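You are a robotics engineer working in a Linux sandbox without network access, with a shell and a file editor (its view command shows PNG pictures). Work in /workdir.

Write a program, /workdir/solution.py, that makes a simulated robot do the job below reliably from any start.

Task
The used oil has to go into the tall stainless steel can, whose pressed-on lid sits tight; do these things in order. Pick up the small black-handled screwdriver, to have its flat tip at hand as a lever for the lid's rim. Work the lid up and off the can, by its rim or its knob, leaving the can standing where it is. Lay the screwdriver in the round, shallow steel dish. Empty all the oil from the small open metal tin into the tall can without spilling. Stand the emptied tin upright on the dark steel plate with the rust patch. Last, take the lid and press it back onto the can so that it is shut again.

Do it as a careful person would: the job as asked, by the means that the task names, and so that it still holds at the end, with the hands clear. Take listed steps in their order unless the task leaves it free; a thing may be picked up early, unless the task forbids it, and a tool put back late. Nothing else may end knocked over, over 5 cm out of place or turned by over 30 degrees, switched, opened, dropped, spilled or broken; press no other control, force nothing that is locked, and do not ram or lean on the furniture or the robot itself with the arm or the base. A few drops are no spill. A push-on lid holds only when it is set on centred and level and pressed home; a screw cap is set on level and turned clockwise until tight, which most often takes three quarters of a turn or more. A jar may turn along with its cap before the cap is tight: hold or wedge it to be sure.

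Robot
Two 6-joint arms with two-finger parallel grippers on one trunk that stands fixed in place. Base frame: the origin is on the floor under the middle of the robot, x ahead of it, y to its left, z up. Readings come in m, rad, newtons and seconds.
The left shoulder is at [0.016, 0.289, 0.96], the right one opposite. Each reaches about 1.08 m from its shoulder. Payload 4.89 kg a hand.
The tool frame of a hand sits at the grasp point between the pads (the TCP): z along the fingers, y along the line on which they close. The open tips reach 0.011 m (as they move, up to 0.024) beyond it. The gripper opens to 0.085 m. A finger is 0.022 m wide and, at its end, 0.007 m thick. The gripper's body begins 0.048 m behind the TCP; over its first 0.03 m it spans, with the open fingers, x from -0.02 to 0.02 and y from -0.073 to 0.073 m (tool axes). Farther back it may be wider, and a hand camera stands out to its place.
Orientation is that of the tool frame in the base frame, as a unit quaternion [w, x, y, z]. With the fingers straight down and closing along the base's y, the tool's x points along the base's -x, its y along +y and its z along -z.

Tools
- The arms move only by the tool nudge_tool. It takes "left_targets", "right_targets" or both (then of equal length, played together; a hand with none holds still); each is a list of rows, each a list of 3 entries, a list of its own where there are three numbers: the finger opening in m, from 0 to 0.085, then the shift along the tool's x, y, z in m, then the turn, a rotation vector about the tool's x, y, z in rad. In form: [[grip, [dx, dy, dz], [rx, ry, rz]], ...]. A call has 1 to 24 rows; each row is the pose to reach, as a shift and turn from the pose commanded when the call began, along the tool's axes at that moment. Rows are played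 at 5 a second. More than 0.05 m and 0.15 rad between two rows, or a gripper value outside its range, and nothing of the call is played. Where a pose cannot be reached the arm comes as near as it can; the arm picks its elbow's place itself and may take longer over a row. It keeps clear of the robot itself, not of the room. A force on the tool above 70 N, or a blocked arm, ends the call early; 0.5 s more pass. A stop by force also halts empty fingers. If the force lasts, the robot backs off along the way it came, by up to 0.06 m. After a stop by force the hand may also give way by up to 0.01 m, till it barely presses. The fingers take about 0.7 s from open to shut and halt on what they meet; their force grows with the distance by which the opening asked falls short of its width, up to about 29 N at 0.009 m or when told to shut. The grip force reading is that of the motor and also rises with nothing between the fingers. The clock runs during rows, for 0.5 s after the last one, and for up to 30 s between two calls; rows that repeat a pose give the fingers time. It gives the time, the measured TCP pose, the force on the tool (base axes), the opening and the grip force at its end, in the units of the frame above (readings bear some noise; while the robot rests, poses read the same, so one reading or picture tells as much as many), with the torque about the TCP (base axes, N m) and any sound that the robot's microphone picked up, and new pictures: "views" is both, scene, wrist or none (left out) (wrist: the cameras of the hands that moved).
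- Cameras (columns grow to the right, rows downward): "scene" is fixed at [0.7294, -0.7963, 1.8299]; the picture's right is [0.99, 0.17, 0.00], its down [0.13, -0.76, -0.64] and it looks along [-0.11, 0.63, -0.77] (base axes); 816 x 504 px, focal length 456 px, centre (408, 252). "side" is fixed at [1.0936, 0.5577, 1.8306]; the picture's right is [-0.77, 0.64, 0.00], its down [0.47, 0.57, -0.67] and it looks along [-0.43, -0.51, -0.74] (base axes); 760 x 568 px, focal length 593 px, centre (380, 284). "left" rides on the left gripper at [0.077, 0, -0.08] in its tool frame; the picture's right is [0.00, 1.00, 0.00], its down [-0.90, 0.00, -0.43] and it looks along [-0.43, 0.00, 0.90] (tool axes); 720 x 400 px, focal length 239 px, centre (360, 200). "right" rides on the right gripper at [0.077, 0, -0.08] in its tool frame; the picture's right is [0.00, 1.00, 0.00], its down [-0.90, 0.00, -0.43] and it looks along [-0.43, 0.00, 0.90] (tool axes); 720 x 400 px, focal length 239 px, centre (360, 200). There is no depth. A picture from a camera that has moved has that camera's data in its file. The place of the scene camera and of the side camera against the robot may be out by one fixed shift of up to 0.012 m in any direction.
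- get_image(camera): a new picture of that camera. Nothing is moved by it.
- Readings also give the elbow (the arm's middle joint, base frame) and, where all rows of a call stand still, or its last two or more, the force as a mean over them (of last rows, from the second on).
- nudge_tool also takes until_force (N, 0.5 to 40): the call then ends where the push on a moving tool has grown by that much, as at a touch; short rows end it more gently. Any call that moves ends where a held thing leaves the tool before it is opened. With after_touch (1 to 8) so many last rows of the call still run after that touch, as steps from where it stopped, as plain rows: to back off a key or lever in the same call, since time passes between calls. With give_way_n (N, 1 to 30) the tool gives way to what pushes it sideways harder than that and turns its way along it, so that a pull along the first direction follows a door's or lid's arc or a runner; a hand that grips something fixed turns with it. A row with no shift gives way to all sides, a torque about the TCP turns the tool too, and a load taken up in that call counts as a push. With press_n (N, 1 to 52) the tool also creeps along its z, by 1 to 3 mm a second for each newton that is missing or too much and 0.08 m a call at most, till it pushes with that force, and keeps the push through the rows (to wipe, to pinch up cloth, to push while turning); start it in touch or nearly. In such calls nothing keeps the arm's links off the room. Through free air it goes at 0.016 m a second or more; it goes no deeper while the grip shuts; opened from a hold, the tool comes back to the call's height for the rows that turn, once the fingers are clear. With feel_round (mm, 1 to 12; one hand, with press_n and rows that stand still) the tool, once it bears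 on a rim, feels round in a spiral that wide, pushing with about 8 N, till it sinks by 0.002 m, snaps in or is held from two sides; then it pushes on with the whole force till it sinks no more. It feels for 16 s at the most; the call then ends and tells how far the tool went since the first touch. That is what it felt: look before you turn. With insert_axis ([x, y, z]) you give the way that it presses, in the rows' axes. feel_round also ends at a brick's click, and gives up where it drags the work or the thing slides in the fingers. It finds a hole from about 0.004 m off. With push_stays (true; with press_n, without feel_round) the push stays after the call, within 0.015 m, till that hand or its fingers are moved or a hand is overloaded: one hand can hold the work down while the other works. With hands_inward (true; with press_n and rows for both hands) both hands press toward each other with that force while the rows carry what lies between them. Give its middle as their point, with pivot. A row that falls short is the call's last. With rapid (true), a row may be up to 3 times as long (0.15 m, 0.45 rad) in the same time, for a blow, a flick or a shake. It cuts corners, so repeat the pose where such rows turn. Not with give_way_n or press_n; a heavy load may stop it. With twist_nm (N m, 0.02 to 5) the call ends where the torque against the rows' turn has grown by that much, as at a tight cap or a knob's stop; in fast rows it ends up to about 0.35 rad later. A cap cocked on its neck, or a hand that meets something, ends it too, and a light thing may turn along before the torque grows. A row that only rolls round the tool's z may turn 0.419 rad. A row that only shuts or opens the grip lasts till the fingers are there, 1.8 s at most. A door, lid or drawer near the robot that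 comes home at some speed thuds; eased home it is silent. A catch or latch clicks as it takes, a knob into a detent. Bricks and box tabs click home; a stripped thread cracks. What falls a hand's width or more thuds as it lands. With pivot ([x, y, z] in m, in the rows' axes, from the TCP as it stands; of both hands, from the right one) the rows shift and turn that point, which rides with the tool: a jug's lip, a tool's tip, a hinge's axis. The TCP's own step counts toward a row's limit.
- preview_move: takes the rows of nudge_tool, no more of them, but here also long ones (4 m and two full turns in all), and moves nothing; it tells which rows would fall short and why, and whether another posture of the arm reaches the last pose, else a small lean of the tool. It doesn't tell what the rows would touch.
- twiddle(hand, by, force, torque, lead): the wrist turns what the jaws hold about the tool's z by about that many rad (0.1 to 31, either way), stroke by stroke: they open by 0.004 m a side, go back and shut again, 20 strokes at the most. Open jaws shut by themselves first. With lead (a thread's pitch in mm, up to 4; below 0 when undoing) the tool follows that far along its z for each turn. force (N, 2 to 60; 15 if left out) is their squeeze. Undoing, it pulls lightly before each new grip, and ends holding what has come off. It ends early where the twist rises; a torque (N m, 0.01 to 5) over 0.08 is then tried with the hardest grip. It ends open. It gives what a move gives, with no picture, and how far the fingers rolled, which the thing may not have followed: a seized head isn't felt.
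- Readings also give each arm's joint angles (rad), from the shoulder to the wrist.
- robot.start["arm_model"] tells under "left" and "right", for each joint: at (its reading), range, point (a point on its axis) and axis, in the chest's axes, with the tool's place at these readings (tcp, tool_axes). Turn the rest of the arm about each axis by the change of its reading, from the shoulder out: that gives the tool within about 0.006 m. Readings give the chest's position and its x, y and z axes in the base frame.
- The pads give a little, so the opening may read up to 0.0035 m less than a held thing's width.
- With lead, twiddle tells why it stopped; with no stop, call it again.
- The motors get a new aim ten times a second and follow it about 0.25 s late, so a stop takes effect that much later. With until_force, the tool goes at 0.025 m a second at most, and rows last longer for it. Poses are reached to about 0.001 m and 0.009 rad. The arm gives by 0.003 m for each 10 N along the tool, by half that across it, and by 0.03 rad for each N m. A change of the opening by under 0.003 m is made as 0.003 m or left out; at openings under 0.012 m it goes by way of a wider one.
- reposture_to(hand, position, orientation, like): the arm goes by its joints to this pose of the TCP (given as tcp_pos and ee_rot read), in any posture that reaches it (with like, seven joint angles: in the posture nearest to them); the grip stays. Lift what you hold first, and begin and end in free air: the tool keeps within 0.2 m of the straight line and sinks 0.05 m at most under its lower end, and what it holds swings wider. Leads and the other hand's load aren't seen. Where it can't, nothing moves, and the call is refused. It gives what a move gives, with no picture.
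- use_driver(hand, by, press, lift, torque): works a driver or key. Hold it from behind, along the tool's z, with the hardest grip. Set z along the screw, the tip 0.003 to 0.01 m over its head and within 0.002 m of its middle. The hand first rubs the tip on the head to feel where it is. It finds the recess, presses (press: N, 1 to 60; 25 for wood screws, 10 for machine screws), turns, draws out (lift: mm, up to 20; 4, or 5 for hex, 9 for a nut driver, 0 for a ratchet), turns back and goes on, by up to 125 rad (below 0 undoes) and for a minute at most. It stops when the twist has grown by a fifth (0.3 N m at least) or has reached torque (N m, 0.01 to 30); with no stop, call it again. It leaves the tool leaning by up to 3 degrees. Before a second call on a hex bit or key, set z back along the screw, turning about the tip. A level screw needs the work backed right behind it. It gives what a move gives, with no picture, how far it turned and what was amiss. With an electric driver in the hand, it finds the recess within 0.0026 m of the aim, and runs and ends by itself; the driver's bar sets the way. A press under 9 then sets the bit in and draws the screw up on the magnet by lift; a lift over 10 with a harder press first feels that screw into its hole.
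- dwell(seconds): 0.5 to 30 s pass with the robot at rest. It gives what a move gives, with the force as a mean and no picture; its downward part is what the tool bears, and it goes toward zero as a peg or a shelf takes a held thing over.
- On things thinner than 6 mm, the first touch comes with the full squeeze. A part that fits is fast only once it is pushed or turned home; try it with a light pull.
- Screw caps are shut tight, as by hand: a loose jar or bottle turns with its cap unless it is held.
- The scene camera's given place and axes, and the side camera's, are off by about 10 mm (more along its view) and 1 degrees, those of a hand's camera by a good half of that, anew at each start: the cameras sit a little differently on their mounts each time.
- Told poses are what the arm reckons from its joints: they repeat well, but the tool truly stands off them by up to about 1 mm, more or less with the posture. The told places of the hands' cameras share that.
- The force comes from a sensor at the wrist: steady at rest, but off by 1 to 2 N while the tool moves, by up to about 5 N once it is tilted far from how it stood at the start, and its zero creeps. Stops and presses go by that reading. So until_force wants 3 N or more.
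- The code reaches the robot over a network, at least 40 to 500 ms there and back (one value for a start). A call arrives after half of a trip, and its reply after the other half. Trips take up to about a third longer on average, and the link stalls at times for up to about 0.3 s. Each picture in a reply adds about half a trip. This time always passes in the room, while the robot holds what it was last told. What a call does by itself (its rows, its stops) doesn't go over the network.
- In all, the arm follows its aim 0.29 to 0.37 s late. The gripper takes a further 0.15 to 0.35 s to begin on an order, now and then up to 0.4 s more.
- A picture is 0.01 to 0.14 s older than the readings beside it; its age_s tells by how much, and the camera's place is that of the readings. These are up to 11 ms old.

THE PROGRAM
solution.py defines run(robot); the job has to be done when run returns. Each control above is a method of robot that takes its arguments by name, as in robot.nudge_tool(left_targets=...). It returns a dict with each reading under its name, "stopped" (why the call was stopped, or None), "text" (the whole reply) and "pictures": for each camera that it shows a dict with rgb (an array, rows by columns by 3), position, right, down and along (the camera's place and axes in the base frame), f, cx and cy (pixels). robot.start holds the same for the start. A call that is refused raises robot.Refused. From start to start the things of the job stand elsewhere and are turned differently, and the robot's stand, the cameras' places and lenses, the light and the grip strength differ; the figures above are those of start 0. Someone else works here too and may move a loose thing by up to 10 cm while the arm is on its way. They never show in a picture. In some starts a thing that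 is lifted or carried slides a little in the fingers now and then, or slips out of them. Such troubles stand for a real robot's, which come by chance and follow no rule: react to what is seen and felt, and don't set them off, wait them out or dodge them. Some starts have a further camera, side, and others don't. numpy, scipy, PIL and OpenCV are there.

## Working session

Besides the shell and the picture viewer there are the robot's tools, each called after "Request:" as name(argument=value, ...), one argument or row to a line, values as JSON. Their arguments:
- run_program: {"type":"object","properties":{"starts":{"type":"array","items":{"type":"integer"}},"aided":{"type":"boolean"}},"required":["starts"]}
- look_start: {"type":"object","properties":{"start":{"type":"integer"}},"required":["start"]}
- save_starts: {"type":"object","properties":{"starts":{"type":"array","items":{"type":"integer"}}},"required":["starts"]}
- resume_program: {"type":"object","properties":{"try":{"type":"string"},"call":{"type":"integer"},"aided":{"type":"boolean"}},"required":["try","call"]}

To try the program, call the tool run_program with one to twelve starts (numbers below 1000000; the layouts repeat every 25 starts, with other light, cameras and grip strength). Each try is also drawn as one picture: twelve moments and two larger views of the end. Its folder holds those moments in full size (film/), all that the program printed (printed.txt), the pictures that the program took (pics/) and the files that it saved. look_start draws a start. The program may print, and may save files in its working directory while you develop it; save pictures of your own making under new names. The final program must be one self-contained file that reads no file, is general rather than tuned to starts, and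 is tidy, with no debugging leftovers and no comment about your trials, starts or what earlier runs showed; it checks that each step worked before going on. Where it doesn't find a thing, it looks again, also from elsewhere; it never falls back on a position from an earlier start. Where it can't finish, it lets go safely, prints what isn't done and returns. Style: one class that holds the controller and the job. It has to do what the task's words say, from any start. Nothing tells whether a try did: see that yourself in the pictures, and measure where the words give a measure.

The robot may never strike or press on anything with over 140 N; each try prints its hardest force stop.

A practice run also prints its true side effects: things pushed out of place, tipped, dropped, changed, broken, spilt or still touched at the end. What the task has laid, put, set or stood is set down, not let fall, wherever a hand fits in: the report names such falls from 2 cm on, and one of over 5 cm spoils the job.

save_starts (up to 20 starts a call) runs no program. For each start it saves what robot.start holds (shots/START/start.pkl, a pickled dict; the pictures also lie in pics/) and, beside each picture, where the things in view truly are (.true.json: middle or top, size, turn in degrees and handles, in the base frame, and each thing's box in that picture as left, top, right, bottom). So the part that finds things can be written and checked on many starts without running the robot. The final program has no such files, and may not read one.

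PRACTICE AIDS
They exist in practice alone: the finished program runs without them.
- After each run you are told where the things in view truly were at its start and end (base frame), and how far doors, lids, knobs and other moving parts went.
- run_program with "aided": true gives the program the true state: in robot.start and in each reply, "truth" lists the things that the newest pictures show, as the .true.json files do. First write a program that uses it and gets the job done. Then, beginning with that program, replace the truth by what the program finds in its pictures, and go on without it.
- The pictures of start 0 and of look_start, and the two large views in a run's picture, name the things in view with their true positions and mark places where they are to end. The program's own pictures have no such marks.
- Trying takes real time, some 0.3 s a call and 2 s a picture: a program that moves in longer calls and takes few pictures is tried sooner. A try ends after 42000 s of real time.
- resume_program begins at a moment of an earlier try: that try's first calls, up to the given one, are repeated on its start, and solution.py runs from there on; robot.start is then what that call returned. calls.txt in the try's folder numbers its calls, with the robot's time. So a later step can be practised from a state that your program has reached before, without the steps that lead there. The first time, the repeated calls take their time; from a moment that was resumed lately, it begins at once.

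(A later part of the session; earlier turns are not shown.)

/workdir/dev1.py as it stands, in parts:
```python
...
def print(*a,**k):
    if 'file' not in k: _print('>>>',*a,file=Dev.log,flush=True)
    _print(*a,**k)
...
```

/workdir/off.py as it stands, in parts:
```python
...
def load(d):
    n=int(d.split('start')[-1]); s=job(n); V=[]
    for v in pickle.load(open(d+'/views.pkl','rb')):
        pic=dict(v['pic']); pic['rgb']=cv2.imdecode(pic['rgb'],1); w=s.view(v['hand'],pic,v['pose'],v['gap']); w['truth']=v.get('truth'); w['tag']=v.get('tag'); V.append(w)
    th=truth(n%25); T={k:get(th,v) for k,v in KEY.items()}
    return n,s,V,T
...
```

Request:
run_program(
  starts=[142,143,144,145,146,147,148,149,150,151,152,153],
)

```text
start 142: the program ran to its end; ended at 342 s after 154 calls; force stops 0; side effects: none; picture: runs/086_start142/film.png
truly, at the start (base frame, m): small screwdriver middle [0.718, -0.194, 0.886], turned -36.0 degrees; stainless rag can middle [0.768, -0.029, 0.971], turned -2.0 degrees; steel parts dish middle [0.718, -0.378, 0.901], turned -38.0 degrees; open oil tin middle [0.593, 0.006, 0.901], turned 120.0 degrees; rusty steel plate middle [0.672, 0.283, 0.885], turned -121.0 degrees; rag can lid middle [0.768, -0.029, 1.064], turned -2.0 degrees
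truly, at the end (base frame, m): small screwdriver middle [0.719, -0.378, 0.9], turned 4.0 degrees; stainless rag can middle [0.77, -0.03, 0.971], turned 0.0 degrees; steel parts dish middle [0.718, -0.378, 0.901], turned -38.0 degrees; open oil tin middle [0.672, 0.284, 0.911], turned 147.0 degrees; rusty steel plate middle [0.672, 0.283, 0.885], turned -121.0 degrees; rag can lid middle [0.77, -0.03, 1.064], turned 5.0 degrees; aluminium workpiece middle [0.53, -0.765, 1.023], turned -90.0 degrees; vice jaw middle [0.518, -0.763, 0.955], slid to -0.0004 (shut -0.036, open 0.07); vice handle middle [0.424, -0.762, 0.933], turned to -39.4 degrees (shut 0.0, open 360.0)
truly, parts that move: vice jaw slides from -36 (shut) to 70 (open) mm: -0.4 at the start, -0.4 to -0.4 on the way, -0.4 at the end; lamp lower arm turns from -10 (shut) to 14 (open) degrees: -0 at the start, -0 to -0 on the way, -0 at the end; vice handle turns from 0 (shut) to 360 (open) degrees: -39.4 at the start, -39.4 to -39.4 on the way, -39.4 at the end
The job is done.

start 143: the program ran to its end; ended at 313 s after 154 calls; force stops 0; side effects: none; picture: runs/086_start143/film.png
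truly, at the start (base frame, m): small screwdriver middle [0.727, -0.24, 0.886], turned -60.0 degrees; stainless rag can middle [0.759, 0.044, 0.971], turned -136.0 degrees; steel parts dish middle [0.693, -0.472, 0.901], turned 91.0 degrees; open oil tin middle [0.612, 0.069, 0.901], turned -157.0 degrees; rusty steel plate middle [0.701, 0.337, 0.885], turned 8.0 degrees; rag can lid middle [0.759, 0.044, 1.064], turned -136.0 degrees
truly, at the end (base frame, m): small screwdriver middle [0.69, -0.472, 0.9], turned -5.0 degrees; stainless rag can middle [0.76, 0.042, 0.971], turned -136.0 degrees; steel parts dish middle [0.693, -0.472, 0.901], turned 91.0 degrees; open oil tin middle [0.7, 0.337, 0.911], turned -132.0 degrees; rusty steel plate middle [0.701, 0.337, 0.885], turned 8.0 degrees; rag can lid middle [0.76, 0.042, 1.064], turned -135.0 degrees; aluminium workpiece middle [0.53, -0.815, 1.023], turned -90.0 degrees
truly, parts that move: vice jaw slides from -36 (shut) to 70 (open) mm: -0.4 at the start, -0.4 to -0.4 on the way, -0.4 at the end
The job is done.

start 144: the program ran to its end; ended at 446 s after 220 calls; force stops 0; side effects: none; picture: runs/086_start144/film.png
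truly, at the start (base frame, m): small screwdriver middle [0.701, -0.125, 0.886], turned -35.0 degrees; stainless rag can middle [0.751, 0.034, 0.971], turned 83.0 degrees; steel parts dish middle [0.776, -0.362, 0.901], turned 78.0 degrees; open oil tin middle [0.817, 0.271, 0.901], turned -15.0 degrees; rusty steel plate middle [0.731, 0.574, 0.885], turned 77.0 degrees; rag can lid middle [0.751, 0.034, 1.064], turned 83.0 degrees
truly, at the end (base frame, m): small screwdriver middle [0.778, -0.362, 0.901], turned 5.0 degrees; stainless rag can middle [0.755, 0.029, 0.971], turned 84.0 degrees; steel parts dish middle [0.776, -0.362, 0.901], turned 78.0 degrees; open oil tin middle [0.724, 0.574, 0.911], turned 19.0 degrees; rusty steel plate middle [0.731, 0.574, 0.885], turned 77.0 degrees; rag can lid middle [0.755, 0.029, 1.064], turned 82.0 degrees; aluminium workpiece middle [0.58, -0.715, 1.023], turned -90.0 degrees; vice jaw middle [0.568, -0.713, 0.955], slid to -0.0004 (shut -0.036, open 0.07); vice handle middle [0.474, -0.712, 0.933], turned to -39.4 degrees (shut 0.0, open 360.0); vice tommy bar middle [0.471, -0.67, 0.882], slid to -0.0 (shut 0.0, open 0.132)
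truly, parts that move: vice jaw slides from -36 (shut) to 70 (open) mm: -0.4 at the start, -0.4 to -0.4 on the way, -0.4 at the end; vice handle turns from 0 (shut) to 360 (open) degrees: -39.4 at the start, -39.4 to -39.4 on the way, -39.4 at the end; vice tommy bar slides from 0 (shut) to 132 (open) mm: -0 at the start, -0 to -0 on the way, -0 at the end; lamp lower arm turns from -10 (shut) to 14 (open) degrees: -0 at the start, -0 to -0 on the way, -0 at the end
Trouble with picking up the screwdriver: the fingers missed the screwdriver.
Trouble with picking up the screwdriver: stopped in row 1 (right hand): the arm was blocked; the commanded pose is now the measured one.
Trouble with pouring the oil: the tin slipped out of the left hand.
The job is done.

start 145: the program ran to its end; ended at 438 s after 201 calls; force stops 0; side effects: none; picture: runs/086_start145/film.png
truly, at the start (base frame, m): small screwdriver middle [0.701, -0.106, 0.886], turned -29.0 degrees; stainless rag can middle [0.775, 0.071, 0.971], turned 65.0 degrees; steel parts dish middle [0.773, -0.248, 0.901], turned -26.0 degrees; open oil tin middle [0.748, 0.211, 0.901], turned 70.0 degrees; rusty steel plate middle [0.783, 0.361, 0.885], turned 84.0 degrees; rag can lid middle [0.775, 0.071, 1.064], turned 65.0 degrees
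truly, at the end (base frame, m): small screwdriver middle [0.771, -0.248, 0.9], turned 13.0 degrees; stainless rag can middle [0.778, 0.068, 0.971], turned 67.0 degrees; steel parts dish middle [0.773, -0.248, 0.901], turned -26.0 degrees; open oil tin middle [0.618, 0.658, 0.021], turned 17.0 degrees; rusty steel plate middle [0.783, 0.361, 0.885], turned 84.0 degrees; rag can lid middle [0.697, 0.539, 0.902], turned 108.0 degrees; aluminium workpiece middle [0.58, -0.715, 1.023], turned -90.0 degrees; vice jaw middle [0.568, -0.713, 0.955], slid to -0.0004 (shut -0.036, open 0.07); vice handle middle [0.474, -0.712, 0.933], turned to -39.4 degrees (shut 0.0, open 360.0); vice tommy bar middle [0.471, -0.67, 0.882], slid to -0.0 (shut 0.0, open 0.132)
truly, parts that move: vice jaw slides from -36 (shut) to 70 (open) mm: -0.4 at the start, -0.4 to -0.4 on the way, -0.4 at the end; vice handle turns from 0 (shut) to 360 (open) degrees: -39.4 at the start, -39.4 to -39.4 on the way, -39.4 at the end; vice tommy bar slides from 0 (shut) to 132 (open) mm: -0 at the start, -0 to -0 on the way, -0 at the end; lamp lower arm turns from -10 (shut) to 14 (open) degrees: -0 at the start, -0 to -0 on the way, -0 at the end
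Trouble with standing the tin on the plate: the tin slipped out of the left hand.
Trouble with standing the tin on the plate: the tin is not to be seen.
Trouble with standing the tin on the plate: there is no safe way to look at the tin.
Trouble with standing the tin on the plate: there is no safe way to look at the tin.
Trouble with standing the tin on the plate: there is no safe way to look at the tin.
Trouble with standing the tin on the plate: there is no safe way to look at the tin.
Trouble with standing the tin on the plate: there is no safe way to look at the tin.
Trouble with standing the tin on the plate: there is no safe way to look at the tin.
Not done: standing the tin on the plate, shutting the can.

start 146: the program ran to its end; ended at 424 s after 178 calls; force stops 0; side effects: none; picture: runs/086_start146/film.png
truly, at the start (base frame, m): small screwdriver middle [0.73, -0.107, 0.886], turned 168.0 degrees; stainless rag can middle [0.81, 0.115, 0.971], turned 100.0 degrees; steel parts dish middle [0.817, -0.452, 0.901], turned 104.0 degrees; open oil tin middle [0.715, 0.241, 0.901], turned -66.0 degrees; rusty steel plate middle [0.843, 0.368, 0.885], turned -71.0 degrees; rag can lid middle [0.81, 0.115, 1.064], turned 100.0 degrees
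truly, at the end (base frame, m): small screwdriver middle [0.818, -0.452, 0.9], turned -2.0 degrees; stainless rag can middle [0.816, 0.113, 0.971], turned 103.0 degrees; steel parts dish middle [0.817, -0.452, 0.901], turned 104.0 degrees; open oil tin middle [0.842, 0.369, 0.911], turned -49.0 degrees; rusty steel plate middle [0.843, 0.368, 0.885], turned -71.0 degrees; rag can lid middle [0.816, 0.113, 1.064], turned 112.0 degrees; aluminium workpiece middle [0.63, -0.715, 1.023], turned -90.0 degrees; vice handle middle [0.524, -0.713, 0.933], turned to -39.4 degrees (shut 0.0, open 360.0); vice jaw middle [0.618, -0.713, 0.955], slid to -0.0004 (shut -0.036, open 0.07); vice tommy bar middle [0.521, -0.67, 0.882], slid to -0.0 (shut 0.0, open 0.132)
truly, parts that move: vice jaw slides from -36 (shut) to 70 (open) mm: -0.4 at the start, -0.4 to -0.4 on the way, -0.4 at the end; vice handle turns from 0 (shut) to 360 (open) degrees: -39.4 at the start, -39.4 to -39.4 on the way, -39.4 at the end; vice tommy bar slides from 0 (shut) to 132 (open) mm: -0 at the start, -0 to -0 on the way, -0 at the end; lamp lower arm turns from -10 (shut) to 14 (open) degrees: -0 at the start, -0 to -0 on the way, -0 at the end
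Trouble with shutting the can: the lid slipped out of the left hand.
The job is done.

start 147: the program ran to its end; ended at 319 s after 153 calls; force stops 0; side effects: none; picture: runs/086_start147/film.png
truly, at the start (base frame, m): small screwdriver middle [0.699, -0.319, 0.886], turned 138.0 degrees; stainless rag can middle [0.816, -0.134, 0.971], turned 76.0 degrees; steel parts dish middle [0.713, -0.461, 0.901], turned 84.0 degrees; open oil tin middle [0.633, 0.1, 0.901], turned -111.0 degrees; rusty steel plate middle [0.77, 0.338, 0.885], turned 170.0 degrees; rag can lid middle [0.816, -0.134, 1.064], turned 76.0 degrees
truly, at the end (base frame, m): small screwdriver middle [0.712, -0.459, 0.9], turned -3.0 degrees; stainless rag can middle [0.82, -0.134, 0.971], turned 77.0 degrees; steel parts dish middle [0.713, -0.461, 0.901], turned 84.0 degrees; open oil tin middle [0.771, 0.339, 0.911], turned -88.0 degrees; rusty steel plate middle [0.77, 0.338, 0.885], turned 170.0 degrees; rag can lid middle [0.82, -0.134, 1.064], turned 51.0 degrees; aluminium workpiece middle [0.58, -0.765, 1.023], turned -90.0 degrees; vice jaw middle [0.568, -0.762, 0.955], slid to -0.0004 (shut -0.036, open 0.07); vice handle middle [0.474, -0.762, 0.933], turned to -39.4 degrees (shut 0.0, open 360.0)
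truly, parts that move: vice jaw slides from -36 (shut) to 70 (open) mm: -0.4 at the start, -0.4 to -0.4 on the way, -0.4 at the end; vice tommy bar slides from 0 (shut) to 132 (open) mm: -0 at the start, -0 to -0 on the way, -0 at the end; vice handle turns from 0 (shut) to 360 (open) degrees: -39.4 at the start, -39.4 to -39.4 on the way, -39.4 at the end
The job is done.

start 148: the program ran to its end; ended at 470 s after 204 calls; force stops 0; side effects: none; picture: runs/086_start148/film.png
truly, at the start (base frame, m): small screwdriver middle [0.634, -0.241, 0.886], turned -31.0 degrees; stainless rag can middle [0.791, -0.005, 0.971], turned 83.0 degrees; steel parts dish middle [0.808, -0.503, 0.901], turned 132.0 degrees; open oil tin middle [0.642, 0.067, 0.901], turned -153.0 degrees; rusty steel plate middle [0.739, 0.32, 0.885], turned -160.0 degrees; rag can lid middle [0.791, -0.005, 1.064], turned 83.0 degrees
truly, at the end (base frame, m): small screwdriver middle [0.808, -0.503, 0.9], turned -7.0 degrees; stainless rag can middle [0.796, -0.006, 0.971], turned 85.0 degrees; steel parts dish middle [0.808, -0.503, 0.901], turned 132.0 degrees; open oil tin middle [0.739, 0.321, 0.911], turned -131.0 degrees; rusty steel plate middle [0.739, 0.32, 0.885], turned -160.0 degrees; rag can lid middle [0.796, -0.006, 1.064], turned 75.0 degrees; aluminium workpiece middle [0.58, -0.765, 1.023], turned -90.0 degrees; vice jaw middle [0.568, -0.763, 0.955], slid to -0.0004 (shut -0.036, open 0.07); vice handle middle [0.474, -0.762, 0.933], turned to -39.4 degrees (shut 0.0, open 360.0)
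truly, parts that move: vice jaw slides from -36 (shut) to 70 (open) mm: -0.4 at the start, -0.4 to -0.4 on the way, -0.4 at the end; vice handle turns from 0 (shut) to 360 (open) degrees: -39.4 at the start, -39.4 to -39.4 on the way, -39.4 at the end
Trouble with taking the lid off: the screwdriver slipped out of the right hand.
Trouble with taking the lid off: the lid slipped out of the left hand.
Trouble with shutting the can: the lid slipped out of the left hand.
The job is done.

start 149: the program ran to its end; ended at 314 s after 162 calls; force stops 0; side effects: none; picture: runs/086_start149/film.png
truly, at the start (base frame, m): small screwdriver middle [0.648, -0.086, 0.886], turned 116.0 degrees; stainless rag can middle [0.804, 0.091, 0.971], turned 78.0 degrees; steel parts dish middle [0.62, -0.516, 0.901], turned 86.0 degrees; open oil tin middle [0.602, 0.088, 0.901], turned 156.0 degrees; rusty steel plate middle [0.604, 0.451, 0.885], turned 57.0 degrees; rag can lid middle [0.804, 0.091, 1.064], turned 78.0 degrees
truly, at the end (base frame, m): small screwdriver middle [0.62, -0.517, 0.9], turned -10.0 degrees; stainless rag can middle [0.805, 0.092, 0.971], turned 81.0 degrees; steel parts dish middle [0.62, -0.516, 0.901], turned 86.0 degrees; open oil tin middle [0.604, 0.454, 0.911], turned -170.0 degrees; rusty steel plate middle [0.604, 0.451, 0.885], turned 57.0 degrees; rag can lid middle [0.805, 0.092, 1.064], turned 81.0 degrees; aluminium workpiece middle [0.53, -0.765, 1.023], turned -90.0 degrees; vice jaw middle [0.518, -0.763, 0.955], slid to -0.0004 (shut -0.036, open 0.07)
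truly, parts that move: lamp lower arm turns from -10 (shut) to 14 (open) degrees: -0 at the start, -0 to -0 on the way, -0 at the end; vice jaw slides from -36 (shut) to 70 (open) mm: -0.4 at the start, -0.4 to -0.4 on the way, -0.4 at the end; vice tommy bar slides from 0 (shut) to 132 (open) mm: -0 at the start, -0 to -0 on the way, -0 at the end; vice handle turns from 0 (shut) to 360 (open) degrees: -39.4 at the start, -39.4 to -39.4 on the way, -39.4 at the end
The job is done.

start 150: the program ran to its end; ended at 301 s after 155 calls; force stops 0; side effects: none; picture: runs/086_start150/film.png
truly, at the start (base frame, m): small screwdriver middle [0.696, -0.101, 0.886], turned 99.0 degrees; stainless rag can middle [0.851, 0.011, 0.971], turned 83.0 degrees; steel parts dish middle [0.757, -0.436, 0.901], turned -166.0 degrees; open oil tin middle [0.725, 0.203, 0.901], turned -106.0 degrees; rusty steel plate middle [0.752, 0.38, 0.885], turned 12.0 degrees; rag can lid middle [0.851, 0.011, 1.064], turned 83.0 degrees
truly, at the end (base frame, m): small screwdriver middle [0.756, -0.435, 0.9], turned -1.0 degrees; stainless rag can middle [0.855, 0.009, 0.971], turned 85.0 degrees; steel parts dish middle [0.757, -0.436, 0.901], turned -166.0 degrees; open oil tin middle [0.749, 0.38, 0.911], turned -94.0 degrees; rusty steel plate middle [0.752, 0.38, 0.885], turned 12.0 degrees; rag can lid middle [0.855, 0.009, 1.064], turned 82.0 degrees; aluminium workpiece middle [0.63, -0.715, 1.023], turned -90.0 degrees; vice handle middle [0.524, -0.713, 0.933], turned to -39.4 degrees (shut 0.0, open 360.0); vice jaw middle [0.618, -0.713, 0.955], slid to -0.0004 (shut -0.036, open 0.07); vice tommy bar middle [0.521, -0.67, 0.882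], slid to -0.0 (shut 0.0, open 0.132)
truly, parts that move: vice jaw slides from -36 (shut) to 70 (open) mm: -0.4 at the start, -0.4 to -0.4 on the way, -0.4 at the end; vice handle turns from 0 (shut) to 360 (open) degrees: -39.4 at the start, -39.4 to -39.4 on the way, -39.4 at the end; vice tommy bar slides from 0 (shut) to 132 (open) mm: -0 at the start, -0 to -0 on the way, -0 at the end; lamp lower arm turns from -10 (shut) to 14 (open) degrees: -0 at the start, -0 to -0 on the way, -0 at the end
The job is done.

start 151: the program ran to its end; ended at 377 s after 177 calls; force stops 0; side effects: none; picture: runs/086_start151/film.png
truly, at the start (base frame, m): small screwdriver middle [0.633, -0.141, 0.886], turned -12.0 degrees; stainless rag can middle [0.689, 0.021, 0.971], turned 3.0 degrees; steel parts dish middle [0.799, -0.501, 0.901], turned 0.0 degrees; open oil tin middle [0.579, 0.173, 0.901], turned 166.0 degrees; rusty steel plate middle [0.599, 0.387, 0.885], turned -73.0 degrees; rag can lid middle [0.689, 0.021, 1.064], turned 3.0 degrees
truly, at the end (base frame, m): small screwdriver middle [0.798, -0.501, 0.9], turned -6.0 degrees; stainless rag can middle [0.693, 0.02, 0.971], turned 2.0 degrees; steel parts dish middle [0.799, -0.501, 0.901], turned 0.0 degrees; open oil tin middle [0.599, 0.387, 0.911], turned -173.0 degrees; rusty steel plate middle [0.599, 0.387, 0.885], turned -73.0 degrees; rag can lid middle [0.693, 0.02, 1.064], turned 2.0 degrees; aluminium workpiece middle [0.53, -0.765, 1.023], turned -90.0 degrees; vice jaw middle [0.518, -0.763, 0.955], slid to -0.0004 (shut -0.036, open 0.07)
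truly, parts that move: vice jaw slides from -36 (shut) to 70 (open) mm: -0.4 at the start, -0.4 to -0.4 on the way, -0.4 at the end; lamp lower arm turns from -10 (shut) to 14 (open) degrees: -0 at the start, -0 to -0 on the way, -0 at the end; vice handle turns from 0 (shut) to 360 (open) degrees: -39.4 at the start, -39.4 to -39.4 on the way, -39.4 at the end
Trouble with picking up the screwdriver: the fingers missed the screwdriver.
The job is done.

start 152: the program ran to its end; ended at 361 s after 169 calls; force stops 0; side effects: none; picture: runs/086_start152/film.png
truly, at the start (base frame, m): small screwdriver middle [0.764, -0.205, 0.886], turned 144.0 degrees; stainless rag can middle [0.804, 0.1, 0.971], turned -8.0 degrees; steel parts dish middle [0.749, -0.534, 0.901], turned -166.0 degrees; open oil tin middle [0.727, 0.278, 0.901], turned -26.0 degrees; rusty steel plate middle [0.817, 0.539, 0.885], turned 74.0 degrees; rag can lid middle [0.804, 0.1, 1.064], turned -8.0 degrees
truly, at the end (base frame, m): small screwdriver middle [0.748, -0.534, 0.9], turned -9.0 degrees; stainless rag can middle [0.809, 0.097, 0.971], turned -6.0 degrees; steel parts dish middle [0.749, -0.534, 0.901], turned -166.0 degrees; open oil tin middle [0.815, 0.538, 0.911], turned -7.0 degrees; rusty steel plate middle [0.817, 0.539, 0.885], turned 74.0 degrees; rag can lid middle [0.809, 0.097, 1.064], turned -8.0 degrees; aluminium workpiece middle [0.58, -0.765, 1.023], turned -90.0 degrees; vice jaw middle [0.568, -0.763, 0.955], slid to -0.0004 (shut -0.036, open 0.07); vice handle middle [0.474, -0.762, 0.933], turned to -39.4 degrees (shut 0.0, open 360.0)
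truly, parts that move: vice jaw slides from -36 (shut) to 70 (open) mm: -0.4 at the start, -0.4 to -0.4 on the way, -0.4 at the end; vice tommy bar slides from 0 (shut) to 132 (open) mm: -0 at the start, -0 to -0 on the way, -0 at the end; vice handle turns from 0 (shut) to 360 (open) degrees: -39.4 at the start, -39.4 to -39.4 on the way, -39.4 at the end
The job is done.

start 153: the program ran to its end; ended at 353 s after 181 calls; force stops 0; side effects: none; picture: runs/086_start153/film.png
truly, at the start (base frame, m): small screwdriver middle [0.61, -0.34, 0.886], turned 40.0 degrees; stainless rag can middle [0.71, 0.01, 0.971], turned -106.0 degrees; steel parts dish middle [0.621, -0.497, 0.901], turned -121.0 degrees; open oil tin middle [0.621, 0.227, 0.901], turned 53.0 degrees; rusty steel plate middle [0.683, 0.39, 0.885], turned 27.0 degrees; rag can lid middle [0.71, 0.01, 1.064], turned -106.0 degrees
truly, at the end (base frame, m): small screwdriver middle [0.621, -0.496, 0.9], turned -8.0 degrees; stainless rag can middle [0.714, 0.008, 0.971], turned -106.0 degrees; steel parts dish middle [0.621, -0.497, 0.901], turned -121.0 degrees; open oil tin middle [0.686, 0.395, 0.911], turned 77.0 degrees; rusty steel plate middle [0.683, 0.39, 0.885], turned 27.0 degrees; rag can lid middle [0.714, 0.008, 1.064], turned -107.0 degrees; aluminium workpiece middle [0.53, -0.765, 1.023], turned -90.0 degrees; vice jaw middle [0.518, -0.763, 0.955], slid to -0.0004 (shut -0.036, open 0.07)
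truly, parts that move: vice jaw slides from -36 (shut) to 70 (open) mm: -0.4 at the start, -0.4 to -0.4 on the way, -0.4 at the end; lamp lower arm turns from -10 (shut) to 14 (open) degrees: -0 at the start, -0 to -0 on the way, -0 at the end; vice tommy bar slides from 0 (shut) to 132 (open) mm: -0 at the start, -0 to -0 on the way, -0 at the end; vice handle turns from 0 (shut) to 360 (open) degrees: -39.4 at the start, -39.4 to -39.4 on the way, -39.4 at the end
Trouble with taking the lid off: the screwdriver slipped out of the right hand.
The job is done.
```

View /workdir/runs/086_start145/film.png

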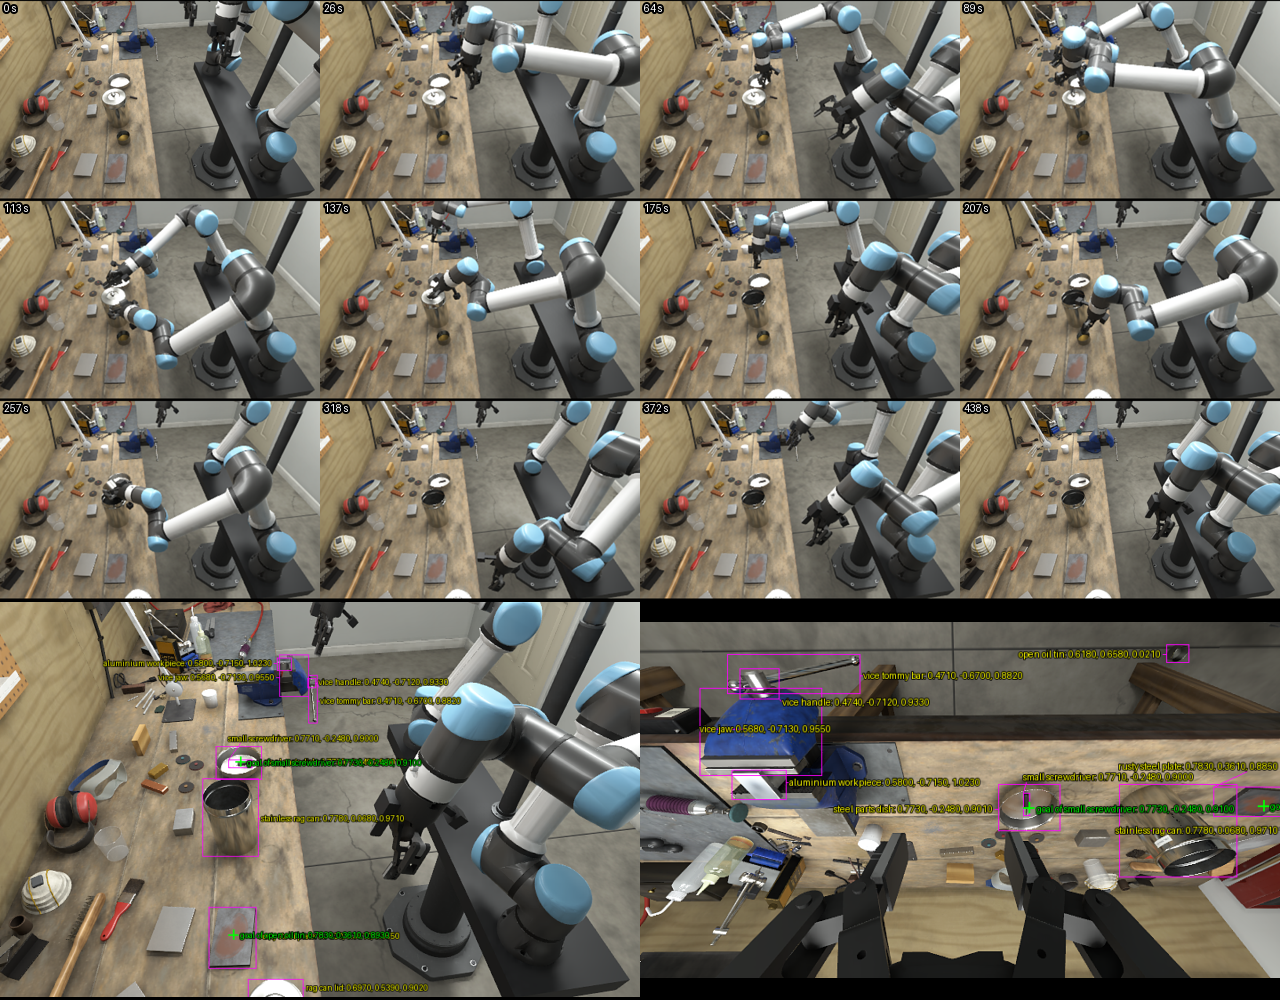

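```bash
cd /workdir; ls runs/086_start145 runs/086_start145/pics runs/086_start145/film; sed -n 100,150p runs/086_start145/calls.txt | tr '\n' ';'; echo; sed -n 1,70p runs/086_start144/calls.txt | tr '\n' ';'; ls runs/086_start144/pics; cat probe2.py
```

```text
runs/086_start145:
calls.txt
film
film.png
pics
printed.txt
solution.py

runs/086_start145/film:
00_0s.png
01_26s.png
02_64s.png
03_89s.png
04_113s.png
05_137s.png
06_175s.png
07_207s.png
08_257s.png
09_318s.png
10_372s.png
11_438s.png

runs/086_start145/pics:
000_left.json
000_left.png
000_right.json
000_right.png
000_scene.json
000_scene.png
000_side.json
000_side.png
003_left.json
003_left.png
006_right.json
006_right.png
010_left.json
010_left.png
012_right.json
012_right.png
016_left.json
016_left.png
018_right.json
018_right.png
022_left.json
022_left.png
024_right.json
024_right.png
028_left.json
028_left.png
030_right.json
030_right.png
035_right.json
035_right.png
050_left.json
050_left.png
074_left.json
074_left.png
077_left.json
077_left.png
100_right.json
100_right.png
111_right.json
111_right.png
117_left.json
117_left.png
120_left.json
120_left.png
127_left.json
127_left.png
129_left.json
129_left.png
133_left.json
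133_left.png
145_left.json
145_left.png
154_left.json
154_left.png
158_left.json
158_left.png
161_left.json
161_left.png
164_left.json
164_left.png
168_left.json
168_left.png
171_left.json
171_left.png
174_left.json
174_left.png
177_left.json
177_left.png
181_left.json
181_left.png
184_left.json
184_left.png
187_left.json
187_left.png
190_left.json
190_left.png
194_left.json
194_left.png
200_left.json
200_left.png
203_right.json
203_right.png
206_left.json
206_left.png
208_right.json
208_right.png
211_left.json
211_left.png
213_right.json
213_right.png
217_left.json
217_left.png
219_right.json
219_right.png
222_left.json
222_left.png
224_right.json
224_right.png
100 228.4 s dwell;101 228.9 s get_image;102 230.6 s dwell;103 231.0 s get_image;104 235.4 s nudge_tool;105 236.8 s dwell;106 237.2 s get_image;107 243.3 s nudge_tool;108 249.1 s nudge_tool;109 254.9 s nudge_tool;110 256.8 s nudge_tool;111 261.7 s dwell;112 267.5 s nudge_tool;113 269.1 s nudge_tool;114 270.5 s dwell;115 270.9 s get_image;116 274.5 s nudge_tool;117 279.7 s nudge_tool;118 285.1 s nudge_tool;119 286.8 s nudge_tool;120 293.7 s nudge_tool;121 296.9 s nudge_tool;122 298.3 s dwell;123 298.7 s get_image;124 301.2 s nudge_tool;125 302.6 s dwell;126 303.0 s get_image;127 305.5 s nudge_tool;128 306.9 s dwell;129 307.4 s get_image;130 310.7 s nudge_tool;131 312.1 s dwell;132 312.5 s get_image;133 316.2 s nudge_tool;134 317.6 s dwell;135 318.0 s get_image;136 320.4 s nudge_tool;137 321.9 s dwell;138 322.3 s get_image;139 325.3 s nudge_tool;140 326.7 s dwell;141 327.1 s get_image;142 329.7 s nudge_tool;143 331.1 s dwell;144 331.5 s get_image;145 334.0 s nudge_tool;146 335.4 s dwell;147 335.8 s get_image;148 339.4 s nudge_tool;149 340.9 s dwell;150 341.3 s get_image;
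1 3.3 s nudge_tool;2 4.4 s dwell;3 4.5 s get_image;4 5.6 s dwell;5 5.7 s get_image;6 8.4 s nudge_tool;7 9.5 s dwell;8 9.6 s get_image;9 10.7 s dwell;10 10.8 s get_image;11 15.0 s nudge_tool;12 16.1 s dwell;13 16.1 s get_image;14 17.3 s dwell;15 17.4 s get_image;16 20.5 s nudge_tool;17 21.6 s dwell;18 21.7 s get_image;19 22.9 s dwell;20 22.9 s get_image;21 25.7 s nudge_tool;22 26.8 s dwell;23 26.9 s get_image;24 28.0 s dwell;25 28.1 s get_image;26 47.4 s nudge_tool;27 50.5 s nudge_tool;28 51.5 s dwell;29 51.6 s get_image;30 54.4 s nudge_tool;31 57.0 s nudge_tool;32 58.1 s dwell;33 59.6 s nudge_tool;34 61.3 s nudge_tool;35 66.4 s nudge_tool;36 70.7 s nudge_tool;37 75.2 s nudge_tool;38 76.3 s dwell;39 76.4 s get_image;40 82.7 s nudge_tool;41 83.8 s dwell;42 83.9 s get_image;43 91.1 s nudge_tool;44 93.8 s nudge_tool;45 94.9 s dwell;46 96.4 s nudge_tool;47 97.9 s nudge_tool;48 103.5 s nudge_tool;49 105.0 s nudge_tool;50 106.2 s nudge_tool;51 107.8 s nudge_tool;52 108.7 s nudge_tool;53 110.5 s nudge_tool;54 111.5 s nudge_tool;55 112.8 s nudge_tool;56 117.9 s nudge_tool;57 123.2 s nudge_tool;58 124.1 s nudge_tool;59 126.9 s nudge_tool;60 127.8 s nudge_tool;61 129.4 s nudge_tool;62 130.9 s nudge_tool;63 132.4 s nudge_tool;64 138.1 s nudge_tool;65 139.1 s nudge_tool;66 140.2 s dwell;67 140.3 s get_image;68 147.3 s nudge_tool;69 149.9 s nudge_tool;70 151.0 s dwell;000_left.json
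000_left.png
000_right.json
000_right.png
000_scene.json
000_scene.png
000_side.json
000_side.png
003_left.json
003_left.png
006_right.json
006_right.png
009_left.json
009_left.png
012_right.json
012_right.png
016_left.json
016_left.png
018_right.json
018_right.png
022_left.json
022_left.png
024_right.json
024_right.png
028_left.json
028_left.png
030_right.json
030_right.png
035_right.json
035_right.png
049_right.json
049_right.png
053_right.json
053_right.png
085_right.json
085_right.png
097_left.json
097_left.png
129_left.json
129_left.png
132_left.json
132_left.png
152_right.json
152_right.png
162_right.json
162_right.png
168_left.json
168_left.png
171_left.json
171_left.png
184_left.json
184_left.png
187_left.json
187_left.png
194_left.json
194_left.png
196_left.json
196_left.png
199_left.json
199_left.png
210_left.json
210_left.png
216_left.json
216_left.png
228_left.json
228_left.png
233_left.json
233_left.png
236_left.json
236_left.png
239_left.json
239_left.png
import numpy as np, cv2
def run(robot):
    def show(r):
        t=r.get('truth')
        if isinstance(t,dict): t=t.get('things',t)
        for x in t or []:
            if 'can lid' in x['name'] or 'screwdriver' in x['name']: print('   ',x['name'],x['centre'],x['yaw'],x['tilt'],x.get('foot_top_z'))
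    r=robot.start; print(r['text'][:300].split('\n')[0], r['stopped'])
    for h in ('left','right'): print(h,r[h+'_tcp_pos'],r[h+'_ee_rot'],r[h+'_ft_force'],r[h+'_finger_gap'],r[h+'_joint angles'])
    show(r)
    for c in ('left','scene'):
        r=robot.get_image(camera=c); cv2.imwrite(c+'.png',np.asarray(r['pictures'][c]['rgb'])[...,::-1])
    show(r)
```

```bash
cd /workdir && sed -i "s/if 'can lid' in x\['name'\] or 'screwdriver' in x\['name'\]/if 'can lid' in x['name'] or 'screwdriver' in x['name'] or 'oil tin' in x['name']/" probe2.py && sed -i "s/print(r\['text'\]\[:300\].split('\\\\n')\[0\], r\['stopped'\])/print([l for l in r['text'].split('\\\\n') if l.startswith('heard')], r['stopped'])/" probe2.py && cat probe2.py && cp probe2.py solution.py && python3 - <<'E'
import cv2,numpy as np,json
d='runs/086_start145/pics/'
ims=[cv2.imread(d+f'{n}_left.png') for n in (127,129,133,145)]
for n in (127,129,133,145,154): print(n,np.round(json.load(open(d+f'{n}_left.json'))['position'],3))
cv2.imwrite('v/a.png',np.vstack([np.hstack(ims[:2]),np.hstack(ims[2:])]))
E
```

```text
import numpy as np, cv2
def run(robot):
    def show(r):
        t=r.get('truth')
        if isinstance(t,dict): t=t.get('things',t)
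        for x in t or []:
            if 'can lid' in x['name'] or 'screwdriver' in x['name'] or 'oil tin' in x['name']: print('   ',x['name'],x['centre'],x['yaw'],x['tilt'],x.get('foot_top_z'))
    r=robot.start; print([l for l in r['text'].split('\n') if l.startswith('heard')], r['stopped'])
    for h in ('left','right'): print(h,r[h+'_tcp_pos'],r[h+'_ee_rot'],r[h+'_ft_force'],r[h+'_finger_gap'],r[h+'_joint angles'])
    show(r)
    for c in ('left','scene'):
        r=robot.get_image(camera=c); cv2.imwrite(c+'.png',np.asarray(r['pictures'][c]['rgb'])[...,::-1])
    show(r)
127 [0.671 0.177 1.26 ]
129 [0.671 0.177 1.26 ]
133 [0.748 0.099 1.239]
145 [0.749 0.054 1.228]
154 [0.684 0.392 1.12 ]
```

Request:
resume_program(
  try="086_start145",
  call=117,
  aided=true,
)

```text
start 145: the program ran to its end; ended at 281 s after 2 calls; force stops 0; side effects: none; picture: runs/087_start145/film.png
truly, at the start (base frame, m): small screwdriver middle [0.701, -0.106, 0.886], turned -29.0 degrees; stainless rag can middle [0.775, 0.071, 0.971], turned 65.0 degrees; steel parts dish middle [0.773, -0.248, 0.901], turned -26.0 degrees; open oil tin middle [0.748, 0.211, 0.901], turned 70.0 degrees; rusty steel plate middle [0.783, 0.361, 0.885], turned 84.0 degrees; rag can lid middle [0.775, 0.071, 1.064], turned 65.0 degrees
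truly, at the end (base frame, m): small screwdriver middle [0.771, -0.248, 0.9], turned 13.0 degrees; stainless rag can middle [0.778, 0.068, 0.971], turned 67.0 degrees; steel parts dish middle [0.773, -0.248, 0.901], turned -26.0 degrees; open oil tin middle [0.618, 0.658, 0.021], turned 17.0 degrees; rusty steel plate middle [0.783, 0.361, 0.885], turned 84.0 degrees; rag can lid middle [0.697, 0.539, 0.902], turned 108.0 degrees; bright steel plate middle [0.925, 0.325, 0.886], turned -101.0 degrees; aluminium workpiece middle [0.58, -0.715, 1.023], turned -90.0 degrees; scratched aluminium plate middle [0.975, 0.525, 0.886], turned -52.0 degrees; vice jaw middle [0.568, -0.713, 0.955], slid to -0.0004 (shut -0.036, open 0.07); vice handle middle [0.474, -0.712, 0.933], turned to -39.4 degrees (shut 0.0, open 360.0); vice tommy bar middle [0.471, -0.67, 0.882], slid to -0.0 (shut 0.0, open 0.132)
truly, parts that move: vice jaw slides from -36 (shut) to 70 (open) mm: -0.4 at the start, -0.4 to -0.4 on the way, -0.4 at the end; vice handle turns from 0 (shut) to 360 (open) degrees: -39.4 at the start, -39.4 to -39.4 on the way, -39.4 at the end; vice tommy bar slides from 0 (shut) to 132 (open) mm: -0 at the start, -0 to -0 on the way, -0 at the end; lamp lower arm turns from -10 (shut) to 14 (open) degrees: -0 at the start, -0 to -0 on the way, -0 at the end
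['heard: thud, thud'] stopped in row 20 (left hand): the held thing left the tool; the commanded pose is now the measured one
left [0.7066, 0.3824, 1.1491] [0.177, 0.824, -0.374, 0.387] [-0.9, 0.8, 1.1] 0.0136 [-0.447, 0.108, 0.0, 1.745, 2.162, 0.737, 1.981]
right [0.48, -0.4204, 1.2191] [0.175, -0.003, 0.984, 0.003] [0.4, 0.2, 0.1] 0.0604 [-0.415, -0.419, 0.0, 1.819, 1.723, 1.426, -0.398]
    small screwdriver [0.771, -0.248, 0.9] 13.0 0 [0.894, 0.907]
    open oil tin [0.62, 0.496, 0.048] 115.0 114 [-0.001, 0.096]
    rag can lid [0.697, 0.539, 0.902] 108.0 0 [0.88, 0.924]
    small screwdriver [0.771, -0.248, 0.9] 13.0 0 [0.894, 0.907]
    open oil tin [0.618, 0.658, 0.021] 17.0 0 [0.0, 0.042]
    rag can lid [0.697, 0.539, 0.902] 108.0 0 [0.88, 0.924]
```

View /workdir/v/a.png

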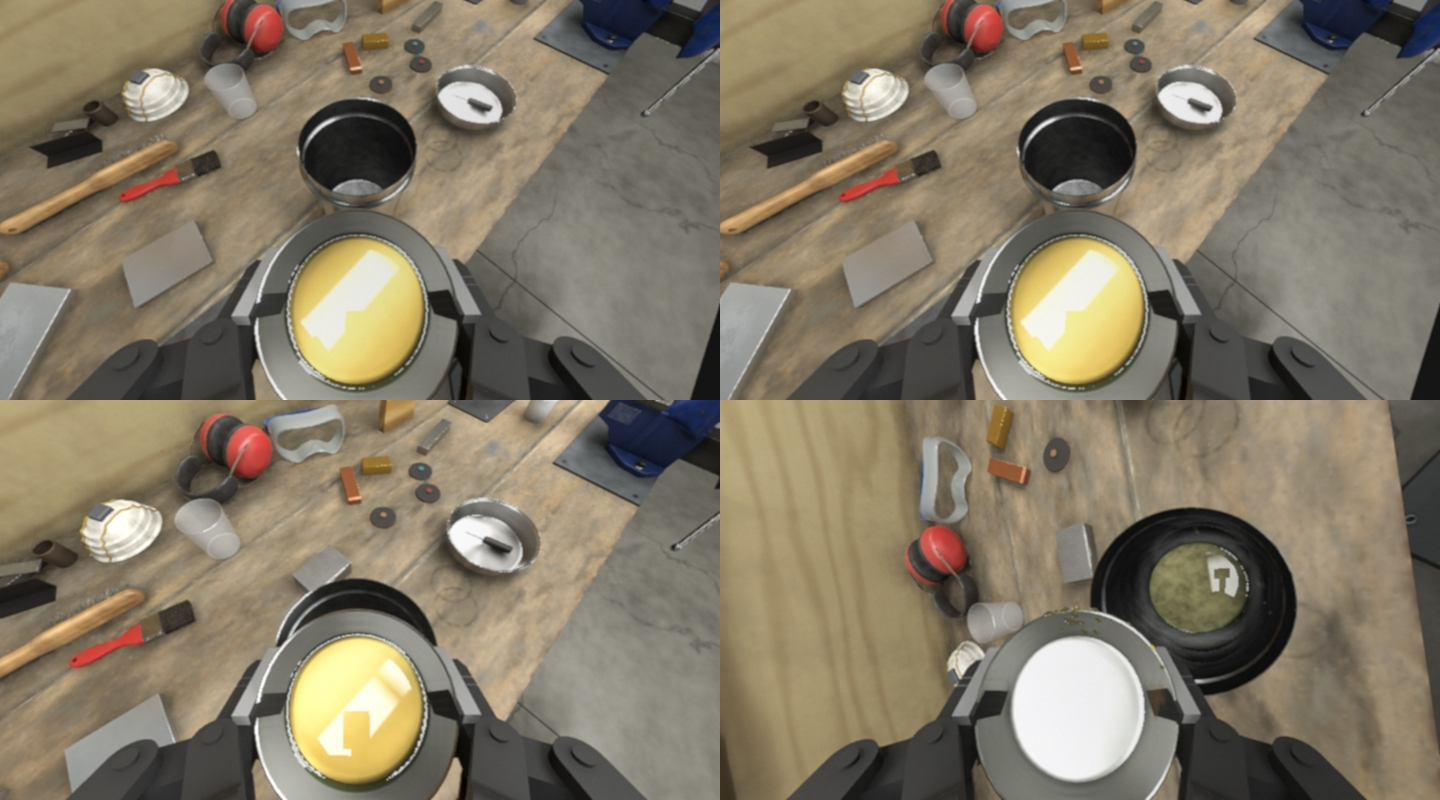

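View /workdir/runs/086_start144/film.png

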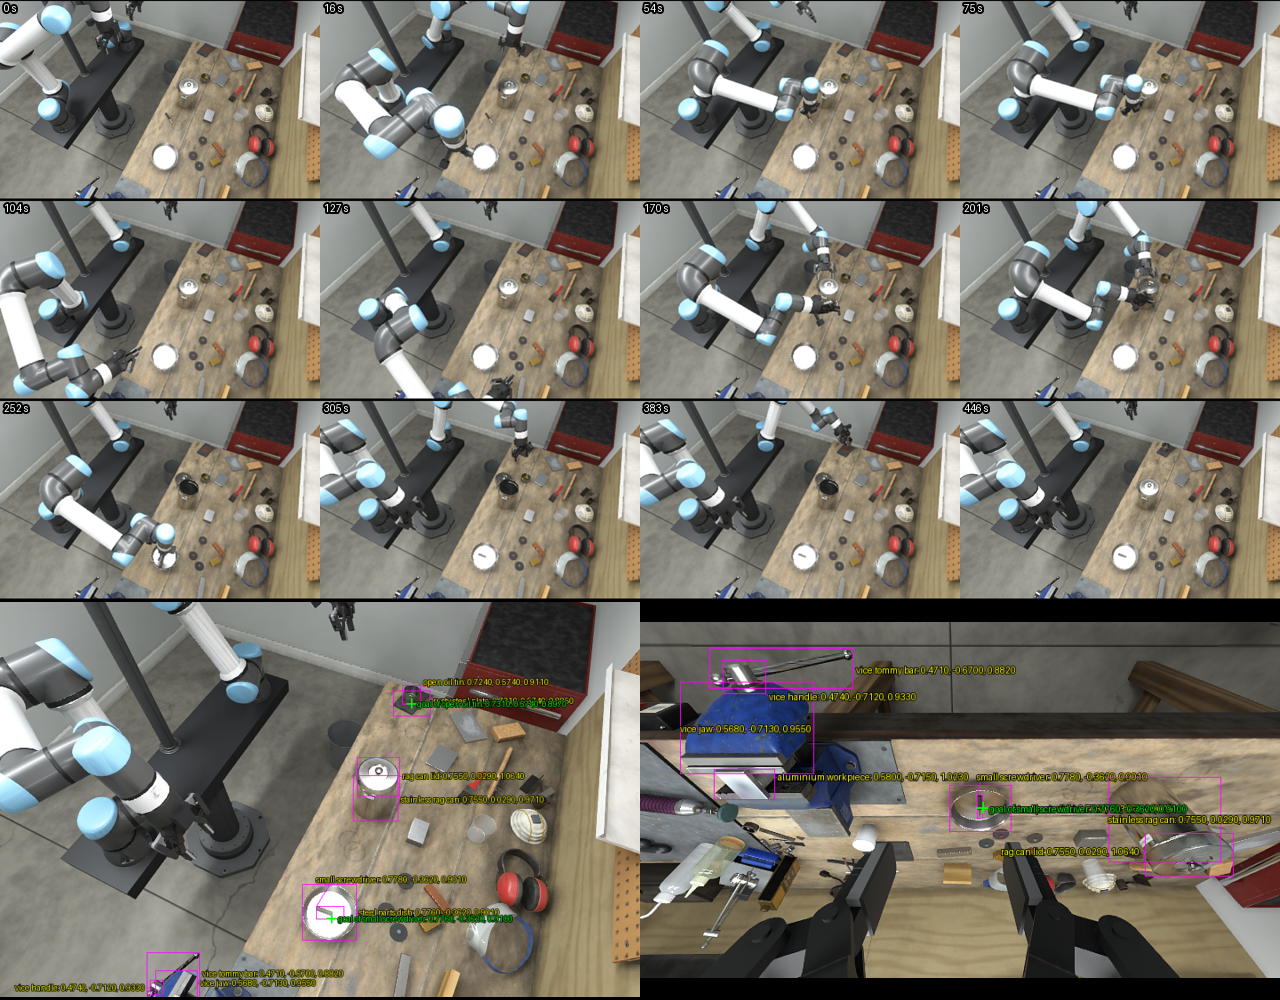

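Request:
resume_program(
  try="086_start144",
  call=58,
  aided=true,
)

```text
start 144: the program ran to its end; ended at 124 s after 2 calls; force stops 0; side effects: small driver is still touched; picture: runs/088_start144/film.png
truly, at the start (base frame, m): small screwdriver middle [0.701, -0.125, 0.886], turned -35.0 degrees; stainless rag can middle [0.751, 0.034, 0.971], turned 83.0 degrees; steel parts dish middle [0.776, -0.362, 0.901], turned 78.0 degrees; open oil tin middle [0.817, 0.271, 0.901], turned -15.0 degrees; rusty steel plate middle [0.731, 0.574, 0.885], turned 77.0 degrees; rag can lid middle [0.751, 0.034, 1.064], turned 83.0 degrees
truly, at the end (base frame, m): small screwdriver middle [0.939, -0.427, 0.933], turned -110.0 degrees; stainless rag can middle [0.751, 0.034, 0.971], turned 83.0 degrees; steel parts dish middle [0.776, -0.362, 0.901], turned 78.0 degrees; open oil tin middle [0.817, 0.271, 0.901], turned -15.0 degrees; rusty steel plate middle [0.731, 0.574, 0.885], turned 77.0 degrees; rag can lid middle [0.751, 0.034, 1.064], turned 83.0 degrees; tarnished steel bar middle [1.015, -0.43, 0.889], turned -82.0 degrees; fine buffing disc middle [0.972, -0.325, 0.885], turned -90.0 degrees; medium buffing disc middle [0.922, -0.285, 0.885], turned -90.0 degrees; hardwood riser block middle [1.12, -0.42, 0.914], turned -95.0 degrees; tarnished brass block middle [1.045, -0.265, 0.89], turned -128.0 degrees; chalk jar lid middle [0.893, -0.679, 0.933], turned -90.0 degrees; chalk dust jar middle [0.893, -0.679, 0.909], turned -90.0 degrees; coarse buffing disc middle [0.945, -0.175, 0.885], turned -90.0 degrees; tarnished copper bar middle [1.045, -0.188, 0.888], turned -33.0 degrees; green abrasive pad middle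 [1.104, -0.678, 0.883], turned -96.0 degrees
truly, parts that move: vice jaw slides from -36 (shut) to 70 (open) mm: -0.4 at the start, -0.4 to -0.4 on the way, -0.4 at the end; vice handle turns from 0 (shut) to 360 (open) degrees: -39.4 at the start, -39.4 to -39.4 on the way, -39.4 at the end; vice tommy bar slides from 0 (shut) to 132 (open) mm: -0 at the start, -0 to -0 on the way, -0 at the end; lamp lower arm turns from -10 (shut) to 14 (open) degrees: -0 at the start, -0 to -0 on the way, -0 at the end
[] None
left [0.4794, 0.4203, 1.2197] [0.174, 0.001, 0.985, 0.001] [0.0, -0.1, 0.3] 0.0851 [-0.41, -0.419, 0.0, 1.819, 1.724, 1.433, -0.391]
right [0.935, -0.4368, 0.9498] [-0.295, 0.703, 0.492, 0.421] [-3.8, 1.3, -0.6] 0.0128 [-0.426, 0.965, 0.0, 0.929, 1.749, 0.496, 1.408]
    small screwdriver [0.939, -0.427, 0.933] -110.0 134 [0.924, 0.942]
    open oil tin [0.817, 0.271, 0.901] -15.0 0 [0.88, 0.922]
    rag can lid [0.751, 0.034, 1.064] 83.0 0 [1.042, 1.086]
    small screwdriver [0.939, -0.427, 0.933] -110.0 135 [0.924, 0.942]
    open oil tin [0.817, 0.271, 0.901] -15.0 0 [0.88, 0.922]
    rag can lid [0.751, 0.034, 1.064] 83.0 0 [1.042, 1.086]
```

```bash
cd /workdir && ls runs/086_start144/film && python3 - <<'E'
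import cv2,numpy as np,glob
d='runs/086_start144/'
f=sorted(glob.glob(d+'film/*.png'))
a=[cv2.imread(f[i]) for i in (4,5)]
print(a[0].shape)
b=[cv2.imread(d+f'pics/{n}_right.png') for n in ('035','053')]
a=[cv2.resize(x,(720,int(720*x.shape[0]/x.shape[1]))) for x in a]
cv2.imwrite('v/a.png',np.vstack([np.hstack(a),np.hstack(b)]))
E
```

```text
00_0s.png
01_16s.png
02_54s.png
03_75s.png
04_104s.png
05_127s.png
06_170s.png
07_201s.png
08_252s.png
09_305s.png
10_383s.png
11_446s.png
(400, 640, 3)
```

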